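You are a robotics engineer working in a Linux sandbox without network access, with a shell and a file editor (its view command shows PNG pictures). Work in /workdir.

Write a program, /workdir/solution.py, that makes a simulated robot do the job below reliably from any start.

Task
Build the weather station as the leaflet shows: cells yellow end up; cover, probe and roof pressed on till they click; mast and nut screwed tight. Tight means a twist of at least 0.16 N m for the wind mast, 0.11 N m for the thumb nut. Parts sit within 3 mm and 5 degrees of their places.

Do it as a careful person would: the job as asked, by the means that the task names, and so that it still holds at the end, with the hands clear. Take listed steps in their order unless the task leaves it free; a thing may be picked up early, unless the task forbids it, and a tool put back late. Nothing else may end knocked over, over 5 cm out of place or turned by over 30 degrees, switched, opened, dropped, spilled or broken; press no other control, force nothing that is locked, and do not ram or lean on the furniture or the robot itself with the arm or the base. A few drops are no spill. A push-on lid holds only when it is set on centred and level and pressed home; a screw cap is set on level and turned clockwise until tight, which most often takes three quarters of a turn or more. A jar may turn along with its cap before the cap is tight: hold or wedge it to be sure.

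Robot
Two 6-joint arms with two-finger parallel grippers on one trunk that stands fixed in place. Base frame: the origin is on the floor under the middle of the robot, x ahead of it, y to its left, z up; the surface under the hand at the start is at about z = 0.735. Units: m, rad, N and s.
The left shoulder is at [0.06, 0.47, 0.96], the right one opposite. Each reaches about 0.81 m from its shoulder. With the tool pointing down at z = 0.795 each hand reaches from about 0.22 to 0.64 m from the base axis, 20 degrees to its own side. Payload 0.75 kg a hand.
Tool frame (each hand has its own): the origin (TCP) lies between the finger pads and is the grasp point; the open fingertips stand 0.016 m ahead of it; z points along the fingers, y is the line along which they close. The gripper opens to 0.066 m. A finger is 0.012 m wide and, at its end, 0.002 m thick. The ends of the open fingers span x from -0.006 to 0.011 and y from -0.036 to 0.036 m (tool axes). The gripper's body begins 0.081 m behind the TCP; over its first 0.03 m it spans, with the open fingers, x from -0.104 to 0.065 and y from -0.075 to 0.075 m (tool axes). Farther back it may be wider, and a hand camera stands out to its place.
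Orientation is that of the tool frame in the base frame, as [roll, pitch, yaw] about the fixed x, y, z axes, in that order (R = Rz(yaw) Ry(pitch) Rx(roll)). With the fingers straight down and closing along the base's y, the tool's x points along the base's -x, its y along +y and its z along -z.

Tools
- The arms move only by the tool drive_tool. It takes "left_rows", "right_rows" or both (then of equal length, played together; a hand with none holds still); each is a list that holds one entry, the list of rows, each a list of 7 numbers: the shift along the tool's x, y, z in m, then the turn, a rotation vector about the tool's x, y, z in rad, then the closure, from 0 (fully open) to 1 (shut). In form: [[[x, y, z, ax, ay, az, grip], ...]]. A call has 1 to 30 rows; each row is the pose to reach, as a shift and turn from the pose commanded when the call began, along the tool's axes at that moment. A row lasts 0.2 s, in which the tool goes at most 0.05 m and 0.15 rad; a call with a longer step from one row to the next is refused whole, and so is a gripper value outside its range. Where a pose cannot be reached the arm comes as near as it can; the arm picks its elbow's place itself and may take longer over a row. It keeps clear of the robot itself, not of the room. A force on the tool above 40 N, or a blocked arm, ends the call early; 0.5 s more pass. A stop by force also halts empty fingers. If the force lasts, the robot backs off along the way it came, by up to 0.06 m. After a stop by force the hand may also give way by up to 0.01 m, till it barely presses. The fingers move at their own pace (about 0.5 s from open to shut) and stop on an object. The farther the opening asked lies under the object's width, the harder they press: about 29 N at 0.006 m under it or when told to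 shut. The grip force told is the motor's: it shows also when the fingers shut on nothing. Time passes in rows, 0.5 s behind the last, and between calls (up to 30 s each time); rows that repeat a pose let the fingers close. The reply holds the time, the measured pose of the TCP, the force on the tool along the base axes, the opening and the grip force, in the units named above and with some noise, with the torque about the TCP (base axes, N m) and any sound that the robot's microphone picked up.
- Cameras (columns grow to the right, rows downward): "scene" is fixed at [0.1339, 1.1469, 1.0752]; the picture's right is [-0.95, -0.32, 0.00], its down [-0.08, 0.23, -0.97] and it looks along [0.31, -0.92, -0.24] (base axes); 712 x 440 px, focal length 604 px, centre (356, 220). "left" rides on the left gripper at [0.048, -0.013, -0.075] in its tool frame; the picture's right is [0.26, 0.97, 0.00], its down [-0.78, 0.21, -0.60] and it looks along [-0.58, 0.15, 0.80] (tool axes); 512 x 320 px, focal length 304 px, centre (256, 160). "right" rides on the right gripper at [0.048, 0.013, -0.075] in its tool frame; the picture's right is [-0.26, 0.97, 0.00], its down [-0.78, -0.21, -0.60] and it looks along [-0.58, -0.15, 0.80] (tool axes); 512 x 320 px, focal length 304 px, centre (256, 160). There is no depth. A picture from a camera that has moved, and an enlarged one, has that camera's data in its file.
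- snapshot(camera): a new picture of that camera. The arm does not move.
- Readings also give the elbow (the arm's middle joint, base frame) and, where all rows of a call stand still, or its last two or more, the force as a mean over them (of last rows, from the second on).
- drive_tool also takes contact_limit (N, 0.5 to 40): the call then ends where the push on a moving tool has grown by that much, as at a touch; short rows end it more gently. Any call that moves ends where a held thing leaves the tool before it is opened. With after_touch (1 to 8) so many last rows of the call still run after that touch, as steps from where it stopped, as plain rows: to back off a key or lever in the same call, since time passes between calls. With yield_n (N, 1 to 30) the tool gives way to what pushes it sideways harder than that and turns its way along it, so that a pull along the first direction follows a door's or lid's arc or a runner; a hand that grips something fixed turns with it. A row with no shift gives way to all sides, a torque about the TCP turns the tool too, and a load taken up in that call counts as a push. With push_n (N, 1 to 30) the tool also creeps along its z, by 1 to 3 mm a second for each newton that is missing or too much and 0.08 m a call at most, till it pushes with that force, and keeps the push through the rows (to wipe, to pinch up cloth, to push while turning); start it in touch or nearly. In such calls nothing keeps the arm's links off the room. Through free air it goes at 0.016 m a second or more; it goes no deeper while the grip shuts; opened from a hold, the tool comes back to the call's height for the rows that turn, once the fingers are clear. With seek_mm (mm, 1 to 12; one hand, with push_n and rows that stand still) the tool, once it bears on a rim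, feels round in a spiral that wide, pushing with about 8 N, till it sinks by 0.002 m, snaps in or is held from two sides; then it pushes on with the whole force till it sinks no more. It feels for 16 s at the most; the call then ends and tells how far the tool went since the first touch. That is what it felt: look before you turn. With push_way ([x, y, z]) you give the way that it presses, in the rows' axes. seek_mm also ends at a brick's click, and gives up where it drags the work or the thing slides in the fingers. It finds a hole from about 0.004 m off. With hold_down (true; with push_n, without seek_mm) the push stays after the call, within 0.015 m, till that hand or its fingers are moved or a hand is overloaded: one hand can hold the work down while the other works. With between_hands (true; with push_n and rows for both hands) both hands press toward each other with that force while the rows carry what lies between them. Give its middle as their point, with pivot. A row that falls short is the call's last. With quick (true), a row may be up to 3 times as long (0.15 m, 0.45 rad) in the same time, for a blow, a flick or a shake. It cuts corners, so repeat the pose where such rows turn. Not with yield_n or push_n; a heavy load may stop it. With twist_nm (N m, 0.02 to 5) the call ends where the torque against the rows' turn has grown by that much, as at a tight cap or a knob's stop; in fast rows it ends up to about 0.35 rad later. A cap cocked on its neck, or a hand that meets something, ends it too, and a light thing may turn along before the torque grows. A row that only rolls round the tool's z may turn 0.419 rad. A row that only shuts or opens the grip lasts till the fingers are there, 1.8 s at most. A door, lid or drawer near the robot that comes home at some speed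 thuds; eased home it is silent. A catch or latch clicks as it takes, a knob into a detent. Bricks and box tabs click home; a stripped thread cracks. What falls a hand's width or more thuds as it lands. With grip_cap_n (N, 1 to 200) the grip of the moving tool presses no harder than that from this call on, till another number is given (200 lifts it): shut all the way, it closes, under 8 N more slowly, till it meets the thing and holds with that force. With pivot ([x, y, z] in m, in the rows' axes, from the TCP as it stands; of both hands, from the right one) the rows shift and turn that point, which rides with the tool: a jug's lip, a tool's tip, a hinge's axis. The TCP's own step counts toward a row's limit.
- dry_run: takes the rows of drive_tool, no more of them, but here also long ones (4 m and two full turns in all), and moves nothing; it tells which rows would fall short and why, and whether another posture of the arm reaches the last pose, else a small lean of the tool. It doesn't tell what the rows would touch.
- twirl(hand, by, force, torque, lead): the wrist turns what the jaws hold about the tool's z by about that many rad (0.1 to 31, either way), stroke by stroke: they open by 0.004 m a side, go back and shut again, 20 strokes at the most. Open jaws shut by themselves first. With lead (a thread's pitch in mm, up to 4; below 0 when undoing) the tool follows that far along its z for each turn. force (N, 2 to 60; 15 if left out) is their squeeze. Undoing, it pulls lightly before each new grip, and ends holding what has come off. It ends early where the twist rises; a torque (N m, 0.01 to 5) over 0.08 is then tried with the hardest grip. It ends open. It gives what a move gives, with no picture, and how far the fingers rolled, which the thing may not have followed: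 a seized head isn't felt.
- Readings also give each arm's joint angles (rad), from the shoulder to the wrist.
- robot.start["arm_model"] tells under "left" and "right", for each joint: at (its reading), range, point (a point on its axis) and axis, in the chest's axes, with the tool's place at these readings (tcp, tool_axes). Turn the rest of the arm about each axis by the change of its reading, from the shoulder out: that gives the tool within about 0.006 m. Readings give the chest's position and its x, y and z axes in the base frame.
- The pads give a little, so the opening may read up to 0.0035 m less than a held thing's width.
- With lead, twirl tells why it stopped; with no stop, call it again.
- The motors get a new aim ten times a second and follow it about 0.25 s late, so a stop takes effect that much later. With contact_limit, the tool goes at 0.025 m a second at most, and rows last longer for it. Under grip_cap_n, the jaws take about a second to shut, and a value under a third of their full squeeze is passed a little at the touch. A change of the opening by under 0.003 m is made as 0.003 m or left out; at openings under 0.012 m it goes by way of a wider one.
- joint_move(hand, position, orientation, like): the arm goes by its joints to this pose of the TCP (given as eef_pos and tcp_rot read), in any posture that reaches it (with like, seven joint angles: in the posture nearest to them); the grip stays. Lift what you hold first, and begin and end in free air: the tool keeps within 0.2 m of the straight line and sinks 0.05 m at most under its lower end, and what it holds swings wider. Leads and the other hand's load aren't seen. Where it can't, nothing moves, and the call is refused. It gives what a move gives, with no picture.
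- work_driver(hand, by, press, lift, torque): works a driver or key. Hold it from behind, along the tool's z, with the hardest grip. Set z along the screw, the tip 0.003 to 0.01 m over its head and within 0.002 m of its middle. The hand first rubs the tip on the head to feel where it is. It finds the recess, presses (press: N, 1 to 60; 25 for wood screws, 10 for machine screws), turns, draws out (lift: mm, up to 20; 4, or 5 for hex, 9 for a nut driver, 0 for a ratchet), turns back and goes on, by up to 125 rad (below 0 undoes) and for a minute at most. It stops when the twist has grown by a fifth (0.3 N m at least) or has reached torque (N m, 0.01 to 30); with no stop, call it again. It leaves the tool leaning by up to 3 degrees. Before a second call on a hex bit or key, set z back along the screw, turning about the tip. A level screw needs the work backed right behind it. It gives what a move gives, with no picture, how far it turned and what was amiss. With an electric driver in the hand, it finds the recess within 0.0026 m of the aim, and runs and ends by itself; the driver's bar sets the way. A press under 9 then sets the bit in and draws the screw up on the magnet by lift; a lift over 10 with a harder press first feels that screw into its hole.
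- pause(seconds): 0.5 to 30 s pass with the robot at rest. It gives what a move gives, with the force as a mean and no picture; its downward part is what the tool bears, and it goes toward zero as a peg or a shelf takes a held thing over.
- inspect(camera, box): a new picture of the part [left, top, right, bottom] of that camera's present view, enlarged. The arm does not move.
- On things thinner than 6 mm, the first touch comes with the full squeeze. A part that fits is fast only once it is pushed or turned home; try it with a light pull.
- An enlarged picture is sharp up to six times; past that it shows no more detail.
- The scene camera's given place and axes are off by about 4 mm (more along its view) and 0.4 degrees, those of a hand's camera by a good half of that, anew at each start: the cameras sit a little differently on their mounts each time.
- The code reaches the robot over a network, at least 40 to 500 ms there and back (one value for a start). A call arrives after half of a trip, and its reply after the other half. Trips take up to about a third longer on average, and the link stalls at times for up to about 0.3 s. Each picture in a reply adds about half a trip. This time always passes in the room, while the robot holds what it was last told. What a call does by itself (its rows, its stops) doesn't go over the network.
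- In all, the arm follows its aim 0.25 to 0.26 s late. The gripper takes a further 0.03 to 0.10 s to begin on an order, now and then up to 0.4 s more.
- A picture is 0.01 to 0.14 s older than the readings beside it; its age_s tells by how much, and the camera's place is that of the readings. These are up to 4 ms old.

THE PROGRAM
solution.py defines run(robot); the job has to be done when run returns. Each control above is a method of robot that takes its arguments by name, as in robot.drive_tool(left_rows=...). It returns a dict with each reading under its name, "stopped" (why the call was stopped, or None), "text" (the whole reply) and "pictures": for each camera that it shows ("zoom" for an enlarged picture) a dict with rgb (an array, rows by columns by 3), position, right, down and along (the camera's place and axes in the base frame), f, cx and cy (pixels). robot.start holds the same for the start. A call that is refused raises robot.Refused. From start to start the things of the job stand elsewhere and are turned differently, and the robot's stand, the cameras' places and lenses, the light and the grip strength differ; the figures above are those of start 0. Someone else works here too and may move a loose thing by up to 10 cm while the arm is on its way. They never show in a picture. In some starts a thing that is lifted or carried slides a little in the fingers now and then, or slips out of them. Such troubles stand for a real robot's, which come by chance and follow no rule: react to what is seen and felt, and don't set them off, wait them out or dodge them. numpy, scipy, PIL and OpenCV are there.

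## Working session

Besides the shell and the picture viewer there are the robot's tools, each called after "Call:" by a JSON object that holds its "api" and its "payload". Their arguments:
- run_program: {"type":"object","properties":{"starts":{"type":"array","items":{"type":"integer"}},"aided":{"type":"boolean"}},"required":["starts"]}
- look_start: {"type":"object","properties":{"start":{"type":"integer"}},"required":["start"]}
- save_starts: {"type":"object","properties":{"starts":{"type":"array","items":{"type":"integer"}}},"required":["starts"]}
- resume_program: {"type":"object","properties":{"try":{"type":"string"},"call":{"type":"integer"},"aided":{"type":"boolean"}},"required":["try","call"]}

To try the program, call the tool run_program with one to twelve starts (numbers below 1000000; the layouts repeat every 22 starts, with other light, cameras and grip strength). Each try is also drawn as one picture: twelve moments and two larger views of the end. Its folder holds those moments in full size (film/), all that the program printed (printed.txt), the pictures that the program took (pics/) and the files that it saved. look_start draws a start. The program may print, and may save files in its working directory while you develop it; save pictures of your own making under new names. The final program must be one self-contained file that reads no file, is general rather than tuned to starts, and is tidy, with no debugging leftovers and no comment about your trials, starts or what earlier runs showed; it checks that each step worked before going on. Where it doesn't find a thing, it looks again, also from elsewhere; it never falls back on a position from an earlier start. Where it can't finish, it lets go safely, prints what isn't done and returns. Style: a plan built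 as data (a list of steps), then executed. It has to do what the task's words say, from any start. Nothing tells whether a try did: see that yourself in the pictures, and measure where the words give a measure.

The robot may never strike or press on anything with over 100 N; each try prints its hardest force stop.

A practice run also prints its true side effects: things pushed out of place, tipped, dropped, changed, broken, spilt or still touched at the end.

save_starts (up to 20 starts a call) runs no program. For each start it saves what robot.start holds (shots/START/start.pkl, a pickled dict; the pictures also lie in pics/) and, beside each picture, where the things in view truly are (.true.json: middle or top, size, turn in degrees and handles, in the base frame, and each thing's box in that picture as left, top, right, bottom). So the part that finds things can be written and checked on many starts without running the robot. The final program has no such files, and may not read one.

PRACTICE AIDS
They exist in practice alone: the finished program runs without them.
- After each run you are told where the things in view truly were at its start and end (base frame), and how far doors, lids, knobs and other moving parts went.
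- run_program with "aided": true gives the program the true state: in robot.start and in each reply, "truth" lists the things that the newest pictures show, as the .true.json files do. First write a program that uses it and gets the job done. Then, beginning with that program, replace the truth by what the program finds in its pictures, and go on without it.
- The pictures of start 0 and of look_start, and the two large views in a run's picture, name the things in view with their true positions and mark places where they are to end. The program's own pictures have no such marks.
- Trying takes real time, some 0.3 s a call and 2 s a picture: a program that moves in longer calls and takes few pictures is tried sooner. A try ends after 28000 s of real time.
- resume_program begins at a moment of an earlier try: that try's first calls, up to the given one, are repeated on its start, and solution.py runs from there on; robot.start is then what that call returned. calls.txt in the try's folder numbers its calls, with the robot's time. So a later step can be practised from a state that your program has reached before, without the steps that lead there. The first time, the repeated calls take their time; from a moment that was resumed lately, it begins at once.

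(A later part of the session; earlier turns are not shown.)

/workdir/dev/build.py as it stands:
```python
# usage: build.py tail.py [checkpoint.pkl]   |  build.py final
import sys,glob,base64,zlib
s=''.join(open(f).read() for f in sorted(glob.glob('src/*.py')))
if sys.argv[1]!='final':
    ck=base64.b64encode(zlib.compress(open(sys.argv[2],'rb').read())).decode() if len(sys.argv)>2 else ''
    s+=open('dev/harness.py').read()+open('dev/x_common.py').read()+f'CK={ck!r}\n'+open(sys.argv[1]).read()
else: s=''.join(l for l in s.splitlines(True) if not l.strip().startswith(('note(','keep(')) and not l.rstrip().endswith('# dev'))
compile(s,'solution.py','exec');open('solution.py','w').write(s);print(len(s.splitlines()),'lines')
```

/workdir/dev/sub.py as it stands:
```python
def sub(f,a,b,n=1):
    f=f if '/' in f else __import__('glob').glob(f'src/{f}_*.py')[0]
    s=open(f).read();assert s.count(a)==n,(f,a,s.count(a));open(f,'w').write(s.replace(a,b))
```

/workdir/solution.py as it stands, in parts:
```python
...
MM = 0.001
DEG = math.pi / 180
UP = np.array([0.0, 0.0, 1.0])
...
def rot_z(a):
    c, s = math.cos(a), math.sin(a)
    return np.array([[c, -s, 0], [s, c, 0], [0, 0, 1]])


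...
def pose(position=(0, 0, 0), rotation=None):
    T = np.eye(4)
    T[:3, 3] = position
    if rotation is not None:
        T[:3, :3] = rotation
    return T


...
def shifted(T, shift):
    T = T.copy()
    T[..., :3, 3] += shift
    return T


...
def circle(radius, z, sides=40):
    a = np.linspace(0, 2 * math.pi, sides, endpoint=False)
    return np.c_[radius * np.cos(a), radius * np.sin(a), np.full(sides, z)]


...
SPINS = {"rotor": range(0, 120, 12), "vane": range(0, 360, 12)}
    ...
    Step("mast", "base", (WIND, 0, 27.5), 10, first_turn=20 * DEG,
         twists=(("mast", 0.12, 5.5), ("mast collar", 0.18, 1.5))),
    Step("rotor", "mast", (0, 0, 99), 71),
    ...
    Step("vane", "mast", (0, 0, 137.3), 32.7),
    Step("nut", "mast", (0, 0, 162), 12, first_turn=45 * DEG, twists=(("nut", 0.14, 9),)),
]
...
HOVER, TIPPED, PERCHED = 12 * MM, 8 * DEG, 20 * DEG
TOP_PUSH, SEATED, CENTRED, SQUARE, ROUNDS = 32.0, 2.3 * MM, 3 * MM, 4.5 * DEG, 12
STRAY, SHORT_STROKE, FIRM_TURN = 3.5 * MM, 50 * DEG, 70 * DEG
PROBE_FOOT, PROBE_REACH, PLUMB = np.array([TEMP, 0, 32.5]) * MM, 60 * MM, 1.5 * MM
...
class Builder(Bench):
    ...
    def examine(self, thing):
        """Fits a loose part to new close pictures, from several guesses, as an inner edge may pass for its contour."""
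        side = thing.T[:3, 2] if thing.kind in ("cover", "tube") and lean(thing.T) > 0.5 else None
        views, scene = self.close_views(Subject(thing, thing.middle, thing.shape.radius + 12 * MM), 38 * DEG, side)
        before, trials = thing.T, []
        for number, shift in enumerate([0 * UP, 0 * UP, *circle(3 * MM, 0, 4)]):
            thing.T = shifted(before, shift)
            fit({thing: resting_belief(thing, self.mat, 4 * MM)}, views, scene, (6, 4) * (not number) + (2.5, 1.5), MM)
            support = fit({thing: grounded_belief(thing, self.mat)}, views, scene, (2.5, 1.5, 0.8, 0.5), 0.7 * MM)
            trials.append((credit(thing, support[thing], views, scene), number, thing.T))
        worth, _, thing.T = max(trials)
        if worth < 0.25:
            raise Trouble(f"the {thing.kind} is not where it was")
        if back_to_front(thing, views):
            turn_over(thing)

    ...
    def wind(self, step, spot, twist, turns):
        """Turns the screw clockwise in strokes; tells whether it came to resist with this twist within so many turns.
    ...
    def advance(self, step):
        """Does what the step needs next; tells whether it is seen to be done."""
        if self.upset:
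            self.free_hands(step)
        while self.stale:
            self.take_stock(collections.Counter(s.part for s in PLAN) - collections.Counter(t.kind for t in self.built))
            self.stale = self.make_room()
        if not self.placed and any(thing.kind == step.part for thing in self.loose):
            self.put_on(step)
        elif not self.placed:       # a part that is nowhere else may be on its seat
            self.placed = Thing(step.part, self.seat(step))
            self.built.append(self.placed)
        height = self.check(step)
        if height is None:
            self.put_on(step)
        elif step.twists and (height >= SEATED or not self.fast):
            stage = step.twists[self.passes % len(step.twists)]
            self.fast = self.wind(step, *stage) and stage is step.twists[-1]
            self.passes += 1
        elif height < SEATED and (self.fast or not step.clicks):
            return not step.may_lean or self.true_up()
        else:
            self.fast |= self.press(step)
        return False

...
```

View /workdir/dev/zs.png

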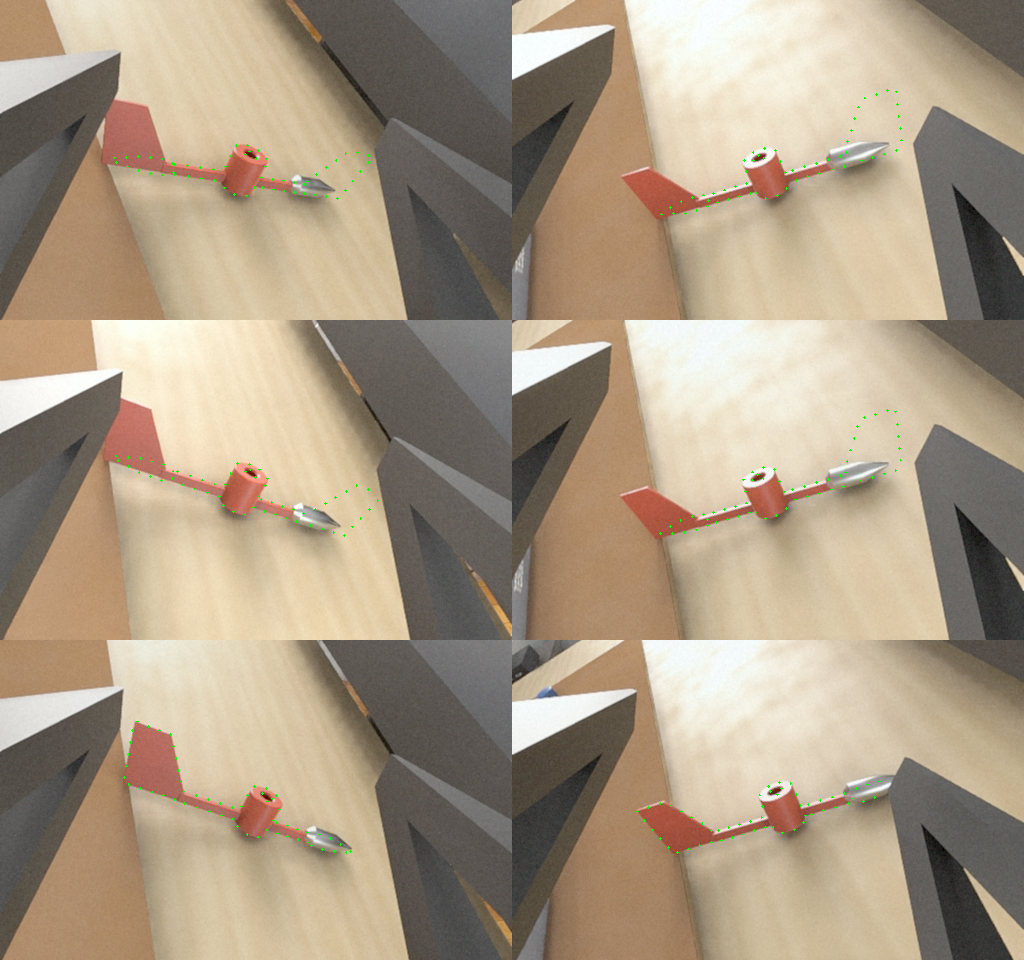

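```bash
cd /workdir && export OMP_NUM_THREADS=1 OPENBLAS_NUM_THREADS=1 && python3 - <<'E'
exec(open('dev/sub.py').read())
sub('k','''        before, trials = thing.T, []
        for number, shift in enumerate([0 * UP, 0 * UP, *circle(3 * MM, 0, 4)]):
            thing.T = shifted(before, shift)
''','''        before = thing.T  # dev
        guesses, trials = [shifted(thing.T, shift) for shift in (0, 0, *circle(3 * MM, 0, 4))], []
        guesses += [thing.T @ pose(rotation=rot_z(math.pi))] if thing.kind in SPINS else []
        for number, T in enumerate(guesses):
            thing.T = T
''')
sub('k','''            stage = step.twists[self.passes % len(step.twists)]
            self.fast = self.wind(step, *stage) and stage is step.twists[-1]
''','''            spot, twist, turns = stage = step.twists[self.passes % len(step.twists)]
            margin = TWIST_MARGIN * (self.passes < len(step.twists))    # a screw that still runs may seem to resist
            self.fast = self.wind(step, spot, twist + margin, turns) and stage is step.twists[-1]
''')
sub('k','4.5 * DEG, 12\n','4.5 * DEG, 16\n')
sub('k','STRAY, SHORT_STROKE, FIRM_TURN = 3.5 * MM, 50 * DEG, 70 * DEG','STRAY, SHORT_STROKE, FIRM_TURN, TWIST_MARGIN = 3.5 * MM, 50 * DEG, 70 * DEG, 0.02')
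sub('j','(("mast", 0.12, 5.5), ("mast collar", 0.18, 1.5))','(("mast", 0.10, 5.5), ("mast collar", 0.16, 1.5))')
sub('j','("nut", 0.14, 9)','("nut", 0.12, 9)')
E
python3 dev/e64.py | grep -v "^ *\["; python3 dev/build.py final; python3 dev/lint.py; awk 'length>120' solution.py; diff dev/final_051.py solution.py; cp -r src dev/src_055; cp solution.py dev/final_055.py
```

```text
base [0.13, 0.79]
examine vane [0.21 0.21 0.21 0.21 0.21 0.21 0.61] [-0.7 -0.2 -0.7]mm [  24.2   41.5 -173.5]deg [317.4 144.4 757.3] 14.29
colouring 0.8078703284263611
examine vane [0.18 0.18 0.18 0.17 0.18 0.18 0.59] [-0.8 -0.5 -0.8]mm [-23.5 -40.  173.7]deg [317.3 144.3 757.3] 13.26
colouring 0.7886201739311218
base [0.14, 0.79]
examine vane [0.62 0.63 0.5  0.62 0.62 0.61 0.21] [-1.5 -1.2 -0.3]mm [-1.   1.3  0.8]deg [317.3 144.1 757.2] 13.56
colouring 0.7865025401115417
2570 lines
unused ['_', 'run']
unused methods []
unknown attrs []
2007c2007
<          twists=(("mast", 0.12, 5.5), ("mast collar", 0.18, 1.5))),
---
>          twists=(("mast", 0.10, 5.5), ("mast collar", 0.16, 1.5))),
2011c2011
<     Step("nut", "mast", (0, 0, 162), 12, first_turn=45 * DEG, twists=(("nut", 0.14, 9),)),
---
>     Step("nut", "mast", (0, 0, 162), 12, first_turn=45 * DEG, twists=(("nut", 0.12, 9),)),
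2019,2020c2019,2020
< TOP_PUSH, SEATED, CENTRED, SQUARE, ROUNDS = 32.0, 2.3 * MM, 3 * MM, 4.5 * DEG, 12
< STRAY, SHORT_STROKE, FIRM_TURN = 3.5 * MM, 50 * DEG, 70 * DEG
---
> TOP_PUSH, SEATED, CENTRED, SQUARE, ROUNDS = 32.0, 2.3 * MM, 3 * MM, 4.5 * DEG, 16
> STRAY, SHORT_STROKE, FIRM_TURN, TWIST_MARGIN = 3.5 * MM, 50 * DEG, 70 * DEG, 0.02
2098,2100c2098,2101
<         before, trials = thing.T, []
<         for number, shift in enumerate([0 * UP, 0 * UP, *circle(3 * MM, 0, 4)]):
<             thing.T = shifted(before, shift)
---
>         guesses, trials = [shifted(thing.T, shift) for shift in (0, 0, *circle(3 * MM, 0, 4))], []
>         guesses += [thing.T @ pose(rotation=rot_z(math.pi))] if thing.kind in SPINS else []
>         for number, T in enumerate(guesses):
>             thing.T = T
2534,2535c2535,2537
<             stage = step.twists[self.passes % len(step.twists)]
<             self.fast = self.wind(step, *stage) and stage is step.twists[-1]
---
>             spot, twist, turns = stage = step.twists[self.passes % len(step.twists)]
>             margin = TWIST_MARGIN * (self.passes < len(step.twists))    # a screw that still runs may seem to resist
>             self.fast = self.wind(step, spot, twist + margin, turns) and stage is step.twists[-1]
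```

Call:
{"api": "run_program", "payload": {"starts": [177,180,182,184,185,186,189,191,196,197]}}

```text
start 177: the program ran to its end; ended at 2934 s after 1278 calls; force stops 0; side effects: none; picture: runs/055_start177/film.png
truly, at the start (base frame, m): penlight cell middle [0.395, 0.259, 0.769], turned 74.0 degrees; penlight cell middle [0.569, 0.558, 0.76], turned 159.0 degrees; shield louvre middle [0.416, 0.045, 0.75], turned 174.0 degrees; shield louvre middle [0.345, 0.44, 0.741], turned -166.0 degrees; shield louvre middle [0.645, 0.201, 0.75], turned -153.0 degrees; shield louvre middle [0.521, 0.35, 0.75], turned 7.0 degrees; rain tube middle [0.412, 0.208, 0.779], turned -162.0 degrees; rain funnel middle [0.404, -0.12, 0.76], turned -62.0 degrees; cup rotor middle [0.62, -0.267, 0.759], turned 93.0 degrees; spacer ring middle [0.571, -0.082, 0.748], turned 6.0 degrees; wind vane middle [0.567, -0.175, 0.764], turned -178.0 degrees; cell cover middle [0.65, 0.488, 0.758], turned 38.0 degrees; temperature probe middle [0.63, 0.315, 0.786], turned -90.0 degrees; shield roof middle [0.509, 0.484, 0.753], turned 59.0 degrees; wind mast middle [0.54, -0.125, 0.834], turned -90.0 degrees; thumb nut middle [0.404, -0.361, 0.743], turned -176.0 degrees
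truly, at the end (base frame, m): shield louvre middle [0.541, 0.209, 0.814], turned -175.0 degrees; shield louvre middle [0.541, 0.21, 0.827], turned -62.0 degrees; shield louvre middle [0.541, 0.209, 0.788], turned 159.0 degrees; shield louvre middle [0.541, 0.209, 0.801], turned 63.0 degrees; rain tube middle [0.538, -0.011, 0.805], turned 102.0 degrees; rain funnel middle [0.539, -0.01, 0.845], turned 16.0 degrees; cup rotor middle [0.538, 0.077, 0.885], turned 92.0 degrees; spacer ring middle [0.539, 0.064, 0.904], turned -89.0 degrees; wind vane middle [0.533, 0.067, 0.928], turned 154.0 degrees; cell cover middle [0.54, 0.134, 0.798], turned 89.0 degrees; shield roof middle [0.541, 0.209, 0.844], turned -101.0 degrees; wind mast middle [0.539, 0.064, 0.856], turned -36.0 degrees; thumb nut middle [0.539, 0.064, 0.941], turned 119.0 degrees
vane: the vane is not where it was
The weather station is built.

start 180: the program ran to its end; ended at 7488 s after 3730 calls; force stops 0; side effects: none; picture: runs/055_start180/film.png
truly, at the start (base frame, m): penlight cell middle [0.485, 0.273, 0.769], turned 28.0 degrees; penlight cell middle [0.587, 0.407, 0.769], turned -37.0 degrees; shield louvre middle [0.547, 0.329, 0.75], turned -29.0 degrees; shield louvre middle [0.291, 0.334, 0.741], turned 93.0 degrees; shield louvre middle [0.696, 0.394, 0.749], turned 1.0 degrees; shield louvre middle [0.694, 0.512, 0.741], turned -90.0 degrees; rain tube middle [0.463, -0.415, 0.77], turned 144.0 degrees; rain funnel middle [0.439, 0.023, 0.76], turned -65.0 degrees; cup rotor middle [0.674, -0.362, 0.759], turned 34.0 degrees; spacer ring middle [0.476, -0.308, 0.748], turned -170.0 degrees; wind vane middle [0.641, 0.072, 0.764], turned 86.0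 degrees; cell cover middle [0.53, 0.519, 0.749], turned -121.0 degrees; temperature probe middle [0.63, 0.265, 0.786], turned -90.0 degrees; shield roof middle [0.526, 0.417, 0.753], turned 148.0 degrees; wind mast middle [0.54, -0.175, 0.834], turned -90.0 degrees; thumb nut middle [0.548, -0.319, 0.752], turned -66.0 degrees
truly, at the end (base frame, m): shield louvre middle [0.541, 0.161, 0.788], turned -28.0 degrees; shield louvre middle [0.54, 0.161, 0.801], turned 158.0 degrees; shield louvre middle [0.696, 0.394, 0.749], turned 1.0 degrees; shield louvre middle [0.694, 0.512, 0.741], turned -90.0 degrees; rain tube middle [0.463, -0.415, 0.77], turned 144.0 degrees; rain funnel middle [0.439, 0.023, 0.76], turned -65.0 degrees; cup rotor middle [0.675, -0.363, 0.759], turned 34.0 degrees; wind vane middle [0.312, 0.144, 0.755], turned -19.0 degrees; cell cover middle [0.543, 0.087, 0.798], turned 91.0 degrees; temperature probe middle [0.54, 0.162, 0.808], turned -142.0 degrees; shield roof middle [0.526, 0.417, 0.753], turned 148.0 degrees; wind mast middle [0.54, -0.175, 0.834], turned -90.0 degrees; thumb nut middle [0.548, -0.319, 0.752], turned -66.0 degrees
louvre: the louvre does not show in its place
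louvre: the louvre does not show in its place
louvre: the louvre does not show in its place
louvre: the louvre does not show in its place
louvre: the louvre does not show in its place
louvre: the louvre does not show in its place
louvre: the louvre does not show in its place
louvre: the louvre does not show in its place
louvre: the louvre does not show in its place
louvre: the louvre does not show in its place
louvre: the louvre does not show in its place
louvre: the louvre does not show in its place
louvre: the louvre does not show in its place
louvre: the louvre does not show in its place
louvre: the louvre does not show in its place
louvre: the louvre does not show in its place
Not done: louvre, louvre, roof, tube, funnel, mast, rotor, ring, vane, nut

start 182: the program ran to its end; ended at 3442 s after 1359 calls; force stops 0; side effects: none; picture: runs/055_start182/film.png
truly, at the start (base frame, m): penlight cell middle [0.581, 0.279, 0.769], turned -155.0 degrees; penlight cell middle [0.527, 0.367, 0.769], turned -132.0 degrees; shield louvre middle [0.516, 0.283, 0.75], turned -96.0 degrees; shield louvre middle [0.373, 0.446, 0.747], turned -100.0 degrees; shield louvre middle [0.692, 0.327, 0.75], turned 176.0 degrees; shield louvre middle [0.591, 0.517, 0.741], turned 165.0 degrees; rain tube middle [0.549, -0.415, 0.77], turned -21.0 degrees; rain funnel middle [0.408, -0.413, 0.751], turned 66.0 degrees; cup rotor middle [0.683, -0.351, 0.759], turned -88.0 degrees; spacer ring middle [0.632, -0.196, 0.748], turned 88.0 degrees; wind vane middle [0.426, 0.038, 0.764], turned -117.0 degrees; cell cover middle [0.671, 0.443, 0.758], turned 173.0 degrees; temperature probe middle [0.63, 0.265, 0.786], turned -90.0 degrees; shield roof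 middle [0.392, 0.25, 0.753], turned 37.0 degrees; wind mast middle [0.54, -0.175, 0.834], turned -90.0 degrees; thumb nut middle [0.479, -0.292, 0.752], turned -27.0 degrees
truly, at the end (base frame, m): shield louvre middle [0.542, 0.161, 0.788], turned -82.0 degrees; shield louvre middle [0.542, 0.161, 0.814], turned -2.0 degrees; shield louvre middle [0.542, 0.161, 0.801], turned 116.0 degrees; shield louvre middle [0.542, 0.161, 0.827], turned 54.0 degrees; rain tube middle [0.539, -0.059, 0.805], turned 91.0 degrees; rain funnel middle [0.54, -0.059, 0.845], turned -19.0 degrees; cup rotor middle [0.552, 0.011, 0.885], turned -21.0 degrees; spacer ring middle [0.54, 0.016, 0.904], turned 49.0 degrees; wind vane middle [0.534, 0.013, 0.928], turned -157.0 degrees; cell cover middle [0.54, 0.086, 0.798], turned 90.0 degrees; shield roof middle [0.542, 0.161, 0.845], turned -76.0 degrees; wind mast middle [0.54, 0.016, 0.856], turned -125.0 degrees; thumb nut middle [0.54, 0.016, 0.941], turned -68.0 degrees
The weather station is built.

start 184: the program ran to its end; ended at 7294 s after 3735 calls; force stops 0; side effects: none; picture: runs/055_start184/film.png
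truly, at the start (base frame, m): penlight cell middle [0.43, 0.253, 0.769], turned 114.0 degrees; penlight cell middle [0.59, 0.397, 0.769], turned -95.0 degrees; shield louvre middle [0.499, 0.471, 0.75], turned -7.0 degrees; shield louvre middle [0.392, 0.373, 0.75], turned 107.0 degrees; shield louvre middle [0.684, 0.504, 0.746], turned 178.0 degrees; shield louvre middle [0.694, 0.376, 0.75], turned 161.0 degrees; rain tube middle [0.442, -0.128, 0.779], turned 31.0 degrees; rain funnel middle [0.541, -0.244, 0.76], turned 75.0 degrees; cup rotor middle [0.462, -0.419, 0.752], turned -138.0 degrees; spacer ring middle [0.416, -0.191, 0.748], turned -125.0 degrees; wind vane middle [0.634, 0.037, 0.764], turned 79.0 degrees; cell cover middle [0.585, 0.51, 0.754], turned 157.0 degrees; temperature probe middle [0.63, 0.265, 0.786], turned -90.0 degrees; shield roof middle [0.526, 0.26, 0.753], turned -112.0 degrees; wind mast middle [0.54, -0.175, 0.834], turned -90.0 degrees; thumb nut middle [0.456, -0.289, 0.752], turned 54.0 degrees
truly, at the end (base frame, m): shield louvre middle [0.543, 0.166, 0.814], turned 167.0 degrees; shield louvre middle [0.543, 0.166, 0.788], turned 160.0 degrees; shield louvre middle [0.543, 0.166, 0.827], turned 42.0 degrees; shield louvre middle [0.543, 0.166, 0.801], turned 104.0 degrees; rain tube middle [0.549, -0.055, 0.805], turned -85.0 degrees; rain funnel middle [0.317, -0.241, 0.753], turned 2.0 degrees; cup rotor middle [0.463, -0.419, 0.752], turned -138.0 degrees; spacer ring middle [0.417, -0.191, 0.748], turned -125.0 degrees; wind vane middle [0.308, 0.058, 0.755], turned 5.0 degrees; cell cover middle [0.544, 0.091, 0.798], turned 93.0 degrees; shield roof middle [0.542, 0.166, 0.844], turned -62.0 degrees;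 wind mast middle [0.541, -0.175, 0.834], turned -90.0 degrees; thumb nut middle [0.457, -0.289, 0.752], turned 54.0 degrees
funnel: the funnel does not go in
funnel: the funnel does not go in
funnel: the funnel does not go in
funnel: the funnel does not go in
funnel: the funnel does not go in
funnel: the funnel does not go in
funnel: the funnel does not go in
funnel: the funnel does not go in
funnel: the funnel does not go in
funnel: the funnel does not go in
funnel: the funnel does not go in
funnel: the funnel does not go in
funnel: the funnel does not go in
funnel: the funnel does not go in
funnel: the funnel does not go in
funnel: the funnel does not go in
Not done: funnel, mast, rotor, ring, vane, nut

start 185: the program ran to its end; ended at 3433 s after 1484 calls; force stops 0; side effects: none; picture: runs/055_start185/film.png
truly, at the start (base frame, m): penlight cell middle [0.594, 0.364, 0.769], turned -168.0 degrees; penlight cell middle [0.567, 0.556, 0.76], turned 43.0 degrees; shield louvre middle [0.401, 0.282, 0.75], turned 49.0 degrees; shield louvre middle [0.321, 0.447, 0.741], turned 107.0 degrees; shield louvre middle [0.626, 0.068, 0.75], turned -4.0 degrees; shield louvre middle [0.518, 0.402, 0.75], turned 46.0 degrees; rain tube middle [0.602, -0.362, 0.77], turned -51.0 degrees; rain funnel middle [0.632, -0.13, 0.76], turned 115.0 degrees; cup rotor middle [0.678, -0.239, 0.759], turned 80.0 degrees; wind vane middle [0.417, 0.067, 0.764], turned 124.0 degrees; cell cover middle [0.678, 0.52, 0.758], turned -120.0 degrees; temperature probe middle [0.63, 0.315, 0.786], turned -90.0 degrees; shield roof middle [0.463, 0.522, 0.753], turned -156.0 degrees; wind mast middle [0.54, -0.125, 0.834], turned -90.0 degrees; thumb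 nut middle [0.469, -0.21, 0.752], turned -122.0 degrees; weather station base middle [0.54, 0.1, 0.774], turned -90.0 degrees
truly, at the end (base frame, m): shield louvre middle [0.534, 0.207, 0.788], turned -111.0 degrees; shield louvre middle [0.534, 0.207, 0.827], turned -161.0 degrees; shield louvre middle [0.534, 0.207, 0.814], turned 0.0 degrees; shield louvre middle [0.534, 0.207, 0.801], turned -97.0 degrees; rain tube middle [0.545, -0.013, 0.805], turned -96.0 degrees; rain funnel middle [0.545, -0.012, 0.845], turned 50.0 degrees; cup rotor middle [0.542, 0.075, 0.885], turned 86.0 degrees; spacer ring middle [0.541, 0.062, 0.904], turned -9.0 degrees; wind vane middle [0.542, 0.068, 0.928], turned 76.0 degrees; cell cover middle [0.537, 0.132, 0.798], turned 93.0 degrees; shield roof middle [0.534, 0.207, 0.845], turned 48.0 degrees; wind mast middle [0.541, 0.062, 0.856], turned -124.0 degrees; thumb nut middle [0.541, 0.062, 0.941], turned -51.0 degrees
The weather station is built.

start 186: the program ran to its end; ended at 3197 s after 1221 calls; force stops 0; side effects: none; picture: runs/055_start186/film.png
truly, at the start (base frame, m): penlight cell middle [0.63, 0.208, 0.769], turned 166.0 degrees; penlight cell middle [0.497, 0.249, 0.769], turned -55.0 degrees; shield louvre middle [0.397, 0.054, 0.75], turned -128.0 degrees; shield louvre middle [0.387, 0.336, 0.75], turned 178.0 degrees; shield louvre middle [0.384, 0.205, 0.749], turned 98.0 degrees; shield louvre middle [0.643, 0.132, 0.75], turned -127.0 degrees; rain tube middle [0.465, 0.037, 0.779], turned -10.0 degrees; rain funnel middle [0.451, -0.294, 0.76], turned 67.0 degrees; cup rotor middle [0.637, -0.362, 0.759], turned 162.0 degrees; spacer ring middle [0.53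, -0.345, 0.748], turned -74.0 degrees; wind vane middle [0.645, -0.126, 0.764], turned -90.0 degrees; cell cover middle [0.453, 0.518, 0.749], turned -97.0 degrees; temperature probe middle [0.63, 0.265, 0.786], turned -90.0 degrees; shield roof middle [0.593, 0.517, 0.744], turned 14.0 degrees; wind mast middle [0.54, -0.175, 0.834], turned -90.0 degrees; thumb nut middle [0.529, -0.292, 0.752], turned 70.0 degrees
truly, at the end (base frame, m): shield louvre middle [0.539, 0.161, 0.801], turned -136.0 degrees; shield louvre middle [0.54, 0.161, 0.814], turned -105.0 degrees; shield louvre middle [0.54, 0.161, 0.788], turned 144.0 degrees; shield louvre middle [0.54, 0.161, 0.827], turned -51.0 degrees; rain tube middle [0.538, -0.058, 0.805], turned -40.0 degrees; rain funnel middle [0.538, -0.058, 0.845], turned -163.0 degrees; cup rotor middle [0.526, 0.022, 0.885], turned 158.0 degrees; spacer ring middle [0.538, 0.016, 0.904], turned -99.0 degrees; wind vane middle [0.538, 0.01, 0.928], turned -89.0 degrees; cell cover middle [0.539, 0.086, 0.798], turned 89.0 degrees; shield roof middle [0.539, 0.161, 0.844], turned -56.0 degrees; wind mast middle [0.538, 0.016, 0.856], turned -129.0 degrees; thumb nut middle [0.538, 0.016, 0.941], turned 51.0 degrees
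The weather station is built.

start 189: the program ran to its end; ended at 3047 s after 1187 calls; force stops 0; side effects: none; picture: runs/055_start189/film.png
truly, at the start (base frame, m): penlight cell middle [0.662, 0.328, 0.769], turned 26.0 degrees; penlight cell middle [0.588, 0.547, 0.76], turned 76.0 degrees; shield louvre middle [0.641, 0.186, 0.75], turned 29.0 degrees; shield louvre middle [0.295, 0.473, 0.741], turned 114.0 degrees; shield louvre middle [0.388, 0.064, 0.75], turned 2.0 degrees; shield louvre middle [0.448, 0.232, 0.75], turned -32.0 degrees; rain tube middle [0.432, -0.068, 0.779], turned -113.0 degrees; rain funnel middle [0.357, -0.178, 0.753], turned 15.0 degrees; cup rotor middle [0.579, -0.346, 0.756], turned -107.0 degrees; spacer ring middle [0.59, -0.148, 0.748], turned 177.0 degrees; wind vane middle [0.645, -0.076, 0.764], turned -90.0 degrees; cell cover middle [0.54, 0.345, 0.758], turned -62.0 degrees; temperature probe middle [0.63, 0.315, 0.786], turned -90.0 degrees; shield roof middle [0.44, 0.57, 0.744], turned 78.0 degrees; wind mast middle [0.54, -0.125, 0.834], turned -90.0 degrees; thumb nut middle [0.508, -0.228, 0.752], turned 67.0 degrees
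truly, at the end (base frame, m): shield louvre middle [0.54, 0.211, 0.801], turned 16.0 degrees; shield louvre middle [0.54, 0.211, 0.827], turned 154.0 degrees; shield louvre middle [0.54, 0.211, 0.814], turned -159.0 degrees; shield louvre middle [0.54, 0.211, 0.788], turned 75.0 degrees; rain tube middle [0.539, -0.009, 0.805], turned -73.0 degrees; rain funnel middle [0.54, -0.008, 0.845], turned -157.0 degrees; cup rotor middle [0.551, 0.072, 0.885], turned 26.0 degrees; spacer ring middle [0.539, 0.066, 0.904], turned 150.0 degrees; wind vane middle [0.539, 0.06, 0.928], turned -94.0 degrees; cell cover middle [0.54, 0.136, 0.798], turned 90.0 degrees; shield roof middle [0.54, 0.211, 0.844], turned 172.0 degrees; wind mast middle [0.539, 0.066, 0.856], turned -15.0 degrees; thumb nut middle [0.539, 0.066, 0.941], turned 166.0 degrees
The weather station is built.

start 191: the program ran to its end; ended at 3451 s after 1483 calls; force stops 0; side effects: none; picture: runs/055_start191/film.png
truly, at the start (base frame, m): penlight cell middle [0.522, 0.187, 0.769], turned 76.0 degrees; penlight cell middle [0.6, 0.499, 0.76], turned 84.0 degrees; shield louvre middle [0.605, 0.403, 0.75], turned 90.0 degrees; shield louvre middle [0.474, 0.33, 0.75], turned 106.0 degrees; shield louvre middle [0.467, 0.111, 0.75], turned -36.0 degrees; shield louvre middle [0.745, 0.477, 0.749], turned 135.0 degrees; rain tube middle [0.62, -0.263, 0.779], turned 65.0 degrees; rain funnel middle [0.475, -0.234, 0.76], turned -71.0 degrees; cup rotor middle [0.726, -0.348, 0.759], turned -85.0 degrees; spacer ring middle [0.476, -0.333, 0.748], turned 152.0 degrees; wind vane middle [0.453, -0.062, 0.764], turned -12.0 degrees; cell cover middle [0.562, 0.282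, 0.758], turned 151.0 degrees; temperature probe middle [0.68, 0.265, 0.786], turned -90.0 degrees; shield roof middle [0.535, 0.477, 0.753], turned -168.0 degrees; wind mast middle [0.59, -0.175, 0.834], turned -90.0 degrees; thumb nut middle [0.597, -0.419, 0.743], turned 135.0 degrees
truly, at the end (base frame, m): shield louvre middle [0.592, 0.159, 0.814], turned 113.0 degrees; shield louvre middle [0.592, 0.159, 0.801], turned -173.0 degrees; shield louvre middle [0.592, 0.159, 0.788], turned -118.0 degrees; shield louvre middle [0.592, 0.159, 0.827], turned 128.0 degrees; rain tube middle [0.587, -0.061, 0.805], turned 35.0 degrees; rain funnel middle [0.587, -0.06, 0.845], turned -153.0 degrees; cup rotor middle [0.594, 0.002, 0.885], turned -66.0 degrees; spacer ring middle [0.588, 0.014, 0.904], turned 95.0 degrees; wind vane middle [0.592, 0.01, 0.928], turned -49.0 degrees; cell cover middle [0.59, 0.084, 0.798], turned 89.0 degrees; shield roof middle [0.592, 0.159, 0.845], turned 16.0 degrees; wind mast middle [0.588, 0.014, 0.856], turned -35.0 degrees; thumb nut middle [0.588, 0.014, 0.941], turned 137.0 degrees
cover: the cover is not where it was
The weather station is built.

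start 196: the program ran to its end; ended at 3945 s after 1565 calls; force stops 0; side effects: none; picture: runs/055_start196/film.png
truly, at the start (base frame, m): penlight cell middle [0.418, 0.201, 0.769], turned 148.0 degrees; penlight cell middle [0.576, 0.334, 0.769], turned 89.0 degrees; shield louvre middle [0.642, -0.062, 0.75], turned -8.0 degrees; shield louvre middle [0.443, 0.376, 0.75], turned -49.0 degrees; shield louvre middle [0.553, 0.418, 0.741], turned 41.0 degrees; shield louvre middle [0.519, 0.192, 0.75], turned 82.0 degrees; rain tube middle [0.394, -0.299, 0.779], turned -94.0 degrees; rain funnel middle [0.504, -0.349, 0.76], turned -100.0 degrees; cup rotor middle [0.522, -0.494, 0.756], turned 160.0 degrees; spacer ring middle [0.434, -0.352, 0.748], turned 65.0 degrees; wind vane middle [0.645, -0.226, 0.764], turned -90.0 degrees; cell cover middle [0.686, 0.29, 0.758], turned -25.0 degrees; temperature probe middle [0.63, 0.165, 0.786], turned -90.0 degrees; shield roof middle [0.45, 0.099, 0.753], turned -92.0 degrees; wind mast middle [0.54, -0.275, 0.834], turned -90.0 degrees; thumb nut middle [0.395, -0.245, 0.752], turned 176.0 degrees
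truly, at the end (base frame, m): shield louvre middle [0.545, 0.056, 0.801], turned -119.0 degrees; shield louvre middle [0.545, 0.056, 0.814], turned 56.0 degrees; shield louvre middle [0.545, 0.056, 0.827], turned -84.0 degrees; rain tube middle [0.538, -0.163, 0.805], turned 45.0 degrees; rain funnel middle [0.538, -0.162, 0.845], turned 164.0 degrees; cup rotor middle [0.55, -0.097, 0.885], turned -43.0 degrees; spacer ring middle [0.54, -0.088, 0.904], turned -161.0 degrees; wind vane middle [0.542, -0.094, 0.928], turned -78.0 degrees; cell cover middle [0.543, -0.018, 0.798], turned 89.0 degrees; shield roof middle [0.545, 0.057, 0.845], turned -147.0 degrees; wind mast middle [0.54, -0.088, 0.856], turned -129.0 degrees; thumb nut middle [0.54, -0.088, 0.941], turned -35.0 degrees
The weather station is built.

start 197: the program ran to its end; ended at 3001 s after 1186 calls; force stops 0; side effects: none; picture: runs/055_start197/film.png
truly, at the start (base frame, m): penlight cell middle [0.644, 0.167, 0.769], turned -1.0 degrees; penlight cell middle [0.471, 0.245, 0.769], turned -95.0 degrees; shield louvre middle [0.679, 0.269, 0.75], turned 87.0 degrees; shield louvre middle [0.413, 0.434, 0.749], turned -155.0 degrees; shield louvre middle [0.409, 0.093, 0.75], turned 150.0 degrees; shield louvre middle [0.55, 0.26, 0.75], turned 157.0 degrees; rain tube middle [0.587, -0.469, 0.77], turned 72.0 degrees; rain funnel middle [0.499, -0.298, 0.76], turned 103.0 degrees; cup rotor middle [0.393, -0.483, 0.75], turned -91.0 degrees; spacer ring middle [0.411, -0.28, 0.748], turned -114.0 degrees; wind vane middle [0.681, -0.303, 0.764], turned 168.0 degrees; cell cover middle [0.38, 0.264, 0.756], turned -106.0 degrees; temperature probe middle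 [0.63, 0.215, 0.786], turned -90.0 degrees; shield roof middle [0.52, 0.465, 0.744], turned 68.0 degrees; wind mast middle [0.54, -0.225, 0.834], turned -90.0 degrees; thumb nut middle [0.444, -0.178, 0.752], turned -46.0 degrees
truly, at the end (base frame, m): shield louvre middle [0.542, 0.11, 0.814], turned 11.0 degrees; shield louvre middle [0.541, 0.11, 0.827], turned 33.0 degrees; shield louvre middle [0.541, 0.11, 0.788], turned 173.0 degrees; shield louvre middle [0.541, 0.11, 0.801], turned -124.0 degrees; rain tube middle [0.542, -0.11, 0.805], turned 156.0 degrees; rain funnel middle [0.541, -0.11, 0.845], turned 28.0 degrees; cup rotor middle [0.532, -0.044, 0.885], turned -136.0 degrees; spacer ring middle [0.541, -0.035, 0.904], turned 108.0 degrees; wind vane middle [0.535, -0.035, 0.928], turned 179.0 degrees; cell cover middle [0.541, 0.035, 0.798], turned 91.0 degrees; shield roof middle [0.541, 0.11, 0.844], turned -66.0 degrees; wind mast middle [0.541, -0.035, 0.856], turned -103.0 degrees; thumb nut middle [0.541, -0.035, 0.941], turned -93.0 degrees
The weather station is built.
```

```bash
cd /workdir; ls; ls -t tries 2>/dev/null | head -20; cmp solution.py dev/final_055.py && echo same; wc -l solution.py
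```

```text
dev
pics
runs
shots
solution.py
src
start0
t1.py
t2.py
same
2570 solution.py
```

```bash
cd /workdir; ls runs | tail -12; echo; tail -60 runs/055_start184/printed.txt | cut -c1-220; echo ------; tail -50 runs/055_start180/printed.txt | cut -c1-220; ls runs/055_start184/pics | wc -l; ls runs/055_start180/pics | wc -l; ls src
```

```text
053_start162
053_start163
055_start177
055_start180
055_start182
055_start184
055_start185
055_start186
055_start189
055_start191
055_start196
055_start197

funnel: the funnel does not go in
funnel: the funnel does not go in
funnel: the funnel does not go in
funnel: the funnel does not go in
funnel: the funnel does not go in
funnel: the funnel does not go in
funnel: the funnel does not go in
funnel: the funnel does not go in
funnel: the funnel does not go in
funnel: the funnel does not go in
funnel: the funnel does not go in
funnel: the funnel does not go in
funnel: the funnel does not go in
funnel: the funnel does not go in
funnel: the funnel does not go in
funnel: the funnel does not go in
Not done: funnel, mast, rotor, ring, vane, nut
------
louvre: the louvre does not show in its place
louvre: the louvre does not show in its place
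louvre: the louvre does not show in its place
louvre: the louvre does not show in its place
louvre: the louvre does not show in its place
louvre: the louvre does not show in its place
louvre: the louvre does not show in its place
louvre: the louvre does not show in its place
louvre: the louvre does not show in its place
louvre: the louvre does not show in its place
louvre: the louvre does not show in its place
louvre: the louvre does not show in its place
louvre: the louvre does not show in its place
louvre: the louvre does not show in its place
louvre: the louvre does not show in its place
louvre: the louvre does not show in its place
Not done: louvre, louvre, roof, tube, funnel, mast, rotor, ring, vane, nut
2136
3198
a_base.py
b_shapes.py
c_fit.py
d_calib.py
e_search.py
f_arm.py
g_room.py
h_grasp.py
i_bench.py
j_plan.py
k_build.py
```

```bash
cd /workdir; grep -n "does not show in its place\|does not go in" solution.py; grep -n "^def \|^class \|    def " solution.py | sed -n 1,260p
```

```text
2189:        raise Trouble(f"the {thing.kind} does not show in its place")
2398:            raise Trouble(f"the {step.part} does not go in")
29:class Trouble(Exception):
35:def rot_x(a):
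40:def rot_y(a):
45:def rot_z(a):
50:def rot(vector):
54:def rotvec(matrix):
58:def pose(position=(0, 0, 0), rotation=None):
66:def inv(T):
70:def apply(T, points):
74:def shifted(T, shift):
80:def turned(T, vector, about):
86:def between(A, B, share):
91:def difference(A, B):
96:def norm(v):
100:def unit(v):
104:def swing(a, b):
112:def heading(v):
116:def lean(T):
121:def pointing(azimuth, tilt=0.0, roll=0.0):
126:def skew(v):
141:def arm_points(shoulder, q):
149:def forward(shoulder, q):
155:def inverse(shoulder, T):
171:def joint_margin(q):
175:def camera_pose(picture):
183:class Piece:
186:    def __init__(self, points, finish, facing=None):
195:    def entry(self, origin, rays):
203:    def distance(self, points):
206:    def skin(self, spacing):
218:def circle(radius, z, sides=40):
223:def lathe(colour, *profile, at=(0, 0, 0), axes=np.eye(3), sides=40):
228:def block(colour, xs, ys, zs, axes=np.eye(3)):
232:def loft(colour, *layers):
237:def rounded(colour, half_x, half_y, corner, *profile):
243:def hole(radius, z, at=(0, 0, 0), facing=1):
247:class Shape:
248:    def __init__(self, *pieces):
257:    def skin(self):
260:    def distance(self, points):
265:def rotor_pieces():
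273:def vane_pieces():
330:def fingers(colour, width, *lofts):
337:def hand_shape(width):
342:class Thing:
345:    def __init__(self, kind, T, shape=None):
349:    def middle(self):
352:    def at(self, T):
361:def sigmoid(x):
365:def likeness(rgb, colour):
389:def contrast_cues(rgb, colour):
399:class View:
402:    def __init__(self, rgb, f, centre, T, arm=None, q=None):
410:    def eye(self):
413:    def project(self, points):
417:    def rays(self, pixels):
420:    def depth(self, points):
423:    def may_show(self, thing):
428:    def shows(self, pixels):
434:    def colours(self, pixels):
439:    def cover(self, point_sets, grow=0):
451:def in_line(eye, thing, others):
455:    def close(middle, radius):
460:    def carries_camera(other):
469:def outline(view, thing, around, count=90):
501:def edge_profiles(view, pixels, normals, colours, reach):
524:def find_edges(view, pixels, normals, colours, reach):
535:def contours(view, thing, scene):
542:def rough_slip(view, things, scene, reach):
555:def belief(thing, shift=FIXED, turn=FIXED, axes=np.eye(3)):
562:def fit(beliefs, views, scene=(), reaches=(3, 2, 1.2, 0.8), wobble=0.4 * MM, riders=(), roam=0.0):
626:def find_tracks(views):
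638:    def root(node):
663:def triangulate(rays):
672:def seat_camera(arm, views):
684:def calibrate(arms, views, tracks, levelling=None):
781:def telling_colours(kind):
786:def resting(kind, rotation, place):
793:def gather_votes(views, colours, heights):
810:def stencils(kind):
833:def likely_poses(kind, votes, mat, count):
867:def home_poses(kind, mat):
872:def heights_over_ground(points, mat):
878:def at_home(thing, mat):
884:def on_edge(thing, mat):
889:def resting_belief(thing, mat, shift):
895:def grounded_belief(thing, mat):
908:def best_views(thing, views, count):
916:def colouring(thing, views, scene, unseen=0.0):
936:def cover_sense(cover, view):
948:def tube_sense(tube, view):
961:def back_to_front(thing, views):
967:def turn_over(thing):
972:def overlap(a, b):
980:def clear_votes(votes, thing):
990:def rate(thing, views, mat, scene):
1003:def search(wanted, views, mat, scene):
1026:def balance(views):
1037:def find_mat(views):
1051:def find_leaflet(views, mat):
1060:def find_base(views, mat, built):
1094:def limb(start, end):
1098:def cut_short(reply):
1102:class Arm:
1105:    def __init__(self, robot, name):
1119:    def adopt(self, errors):
1123:    def stand_at(self, errors):
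1126:    def take(self, reply):
1135:    def q(self):
1139:    def hand(self):
1142:    def hand_at(self, q):
1145:    def joints(self, T):
1149:    def motors(self, T):
1153:    def hold(self, thing):
1157:    def centre_load(self):
1161:    def body(self):
1166:    def in_range(self, q):
1171:    def play(self, aims):
1187:    def slack(self, q):
1192:    def rows_for(self, path, pace):
1213:    def follow(self, path, pace=1.0, free=True):
1223:    def line(self, T, start=None):
1230:    def slide(self, T):
1233:    def rebase(self):
1242:    def swoop(self, T, point):
1250:    def orbit(self, T, centre, angle, free=False):
1256:    def settle(self, T, point, tolerance, tries=7):
1267:    def pressing(self, q, point):
1272:    def descent(self, point, floor):
1294:    def drag(self, T, tolerance):
1305:    def ease(self):
1310:    def open_to(self, width):
1315:    def grips(self):
1319:    def let_go(self):
1328:    def camera_at(self, q, errors):
1333:    def true_mount(self):
1336:    def look(self, middle=None, radius=None):
1352:    def finish(self, view):
1369:class Room:
1372:    def __init__(self, arm, mat, things, other=None):
1387:    def gap(self, piece, T, horizon, ground=True):
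1400:    def spare(self, q, width, enough, load=None, grip=None, low=False, least=0.0):
1415:    def route(self, goal, chance):
1421:        def clear(q):
1427:        def joined(a, b):
1432:        def raised(q):
1437:        def drawn_in():
1442:        def random_vias():
1498:class Style:
1510:    def opening(self):
1514:    def fuss(self):
1518:    def grip(self):
1528:    def azimuths(self):
1535:def styles(spot, by_tips):
1542:def grips(spot, by_tips):
1550:class Hold:
1559:def strain(q):
1565:def ground_lift(hands, openings, mat):
1574:class Site:
1582:    def __init__(self, thing, rooms, rise=LIFT, end=None, spins=False, spot=None, by_tips=False):
1596:    def swept(self, hands, share=1.0):
1599:    def options(self, arm, hands, numbers):
1622:    def fits(self, hand, style, away):
1632:    def best(self, arm, style, hands):
1646:    def check(self, key):
1656:def cheapest_way(start, goal, stages):
1678:def first_leg(start, goal, stages):
1687:def best_hold(site):
1694:def best_site(arm, sites):
1702:def widest_sweep(site, roomy=True):
1710:    def longest(free):
1714:    def worth(style, run):
1763:def posture(arm, x, y, z, azimuth, tilt, roll):
1768:class Subject:
1771:    def __init__(self, thing, middle, radius, *others):
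1778:    def lost(self, eye, scene):
1788:class Bench:
1791:    def __init__(self, robot):
1798:    def things(self, *without):
1801:    def scene(self, viewer):
1805:    def room(self, arm, *without, alone=False):
1811:    def rooms(self, thing):
1815:    def pick_cost(self, thing, by_tips=False):
1819:    def imagined(self, **changes):
1827:    def try_going(self, arm, q):
1834:    def go(self, arm, q):
1838:    def park(self, arm):
1848:    def survey(self):
1862:    def get_bearings(self, views):
1876:    def find_station(self, views):
1884:    def move_station(self, T):
1890:    def take_stock(self, wanted):
1901:    def viewpoints(self, arm, subject, elevation, side):
1925:    def go_to_see(self, arm, subject, elevation, side=None):
1937:    def views_of(self, arm, subject, elevation, side=None):
1947:    def stages(self, thing, rooms, *planned, rests=None, by_tips=False):
1971:class Step:
1990:    def pressable(self):
2030:def credit(thing, support, views, scene):
2036:def slips(T, hand):
2043:def best_fit(thing, guesses, spread, views, scene):
2054:class Builder(Bench):
2057:    def __init__(self, robot):
2066:    def host(self, step):
2069:    def seat(self, step, height=0.0, turn=0.0):
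2074:    def offset(self, step, thing):
2078:    def squared(self, step, thing, height):
2086:    def close_views(self, subject, elevation, side=None):
2094:    def examine(self, thing):
2111:    def track(self, step, views, scene):
2120:    def riders(self, host):
2123:    def find_held(self, step, arm, elevation):
2137:    def measure_load(self, step, arm):
2145:    def find_placed(self, step, elevation):
2164:    def check(self, step):
2193:    def reach(self, thing, hold):
2209:    def shut_on(self, thing, arm):
2214:    def pick(self, thing, hold, rise):
2224:    def carry(self, arm, sites):
2234:    def set_down(self, arm, sites):
2243:    def unload(self, arm):
2252:    def fetch(self, step):
2272:    def foreseen(self, kind):
2281:    def base_swings(self):
2290:    def clearings(self, thing):
2300:    def best_clearing(self, thing, most):
2311:    def swing_base(self, socket, T):
2321:    def put_aside(self, thing, *planned, by_tips=False):
2330:    def make_room(self):
2361:    def lower(self, step, arm, patience):
2380:    def lift_off(self, step, arm):
2383:    def put_on(self, step):
2405:    def leave_on(self, arm):
2411:    def press(self, step):
2424:    def true_up(self):
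2443:    def sight(self, arm):
2453:    def wind(self, step, spot, twist, turns):
2467:        def swing_open(end):
2498:    def free_hands(self, step):
2519:    def advance(self, step):
2545:    def carry_out(self, step):
2558:    def withdraw(self, step):
2566:def run(robot):
```

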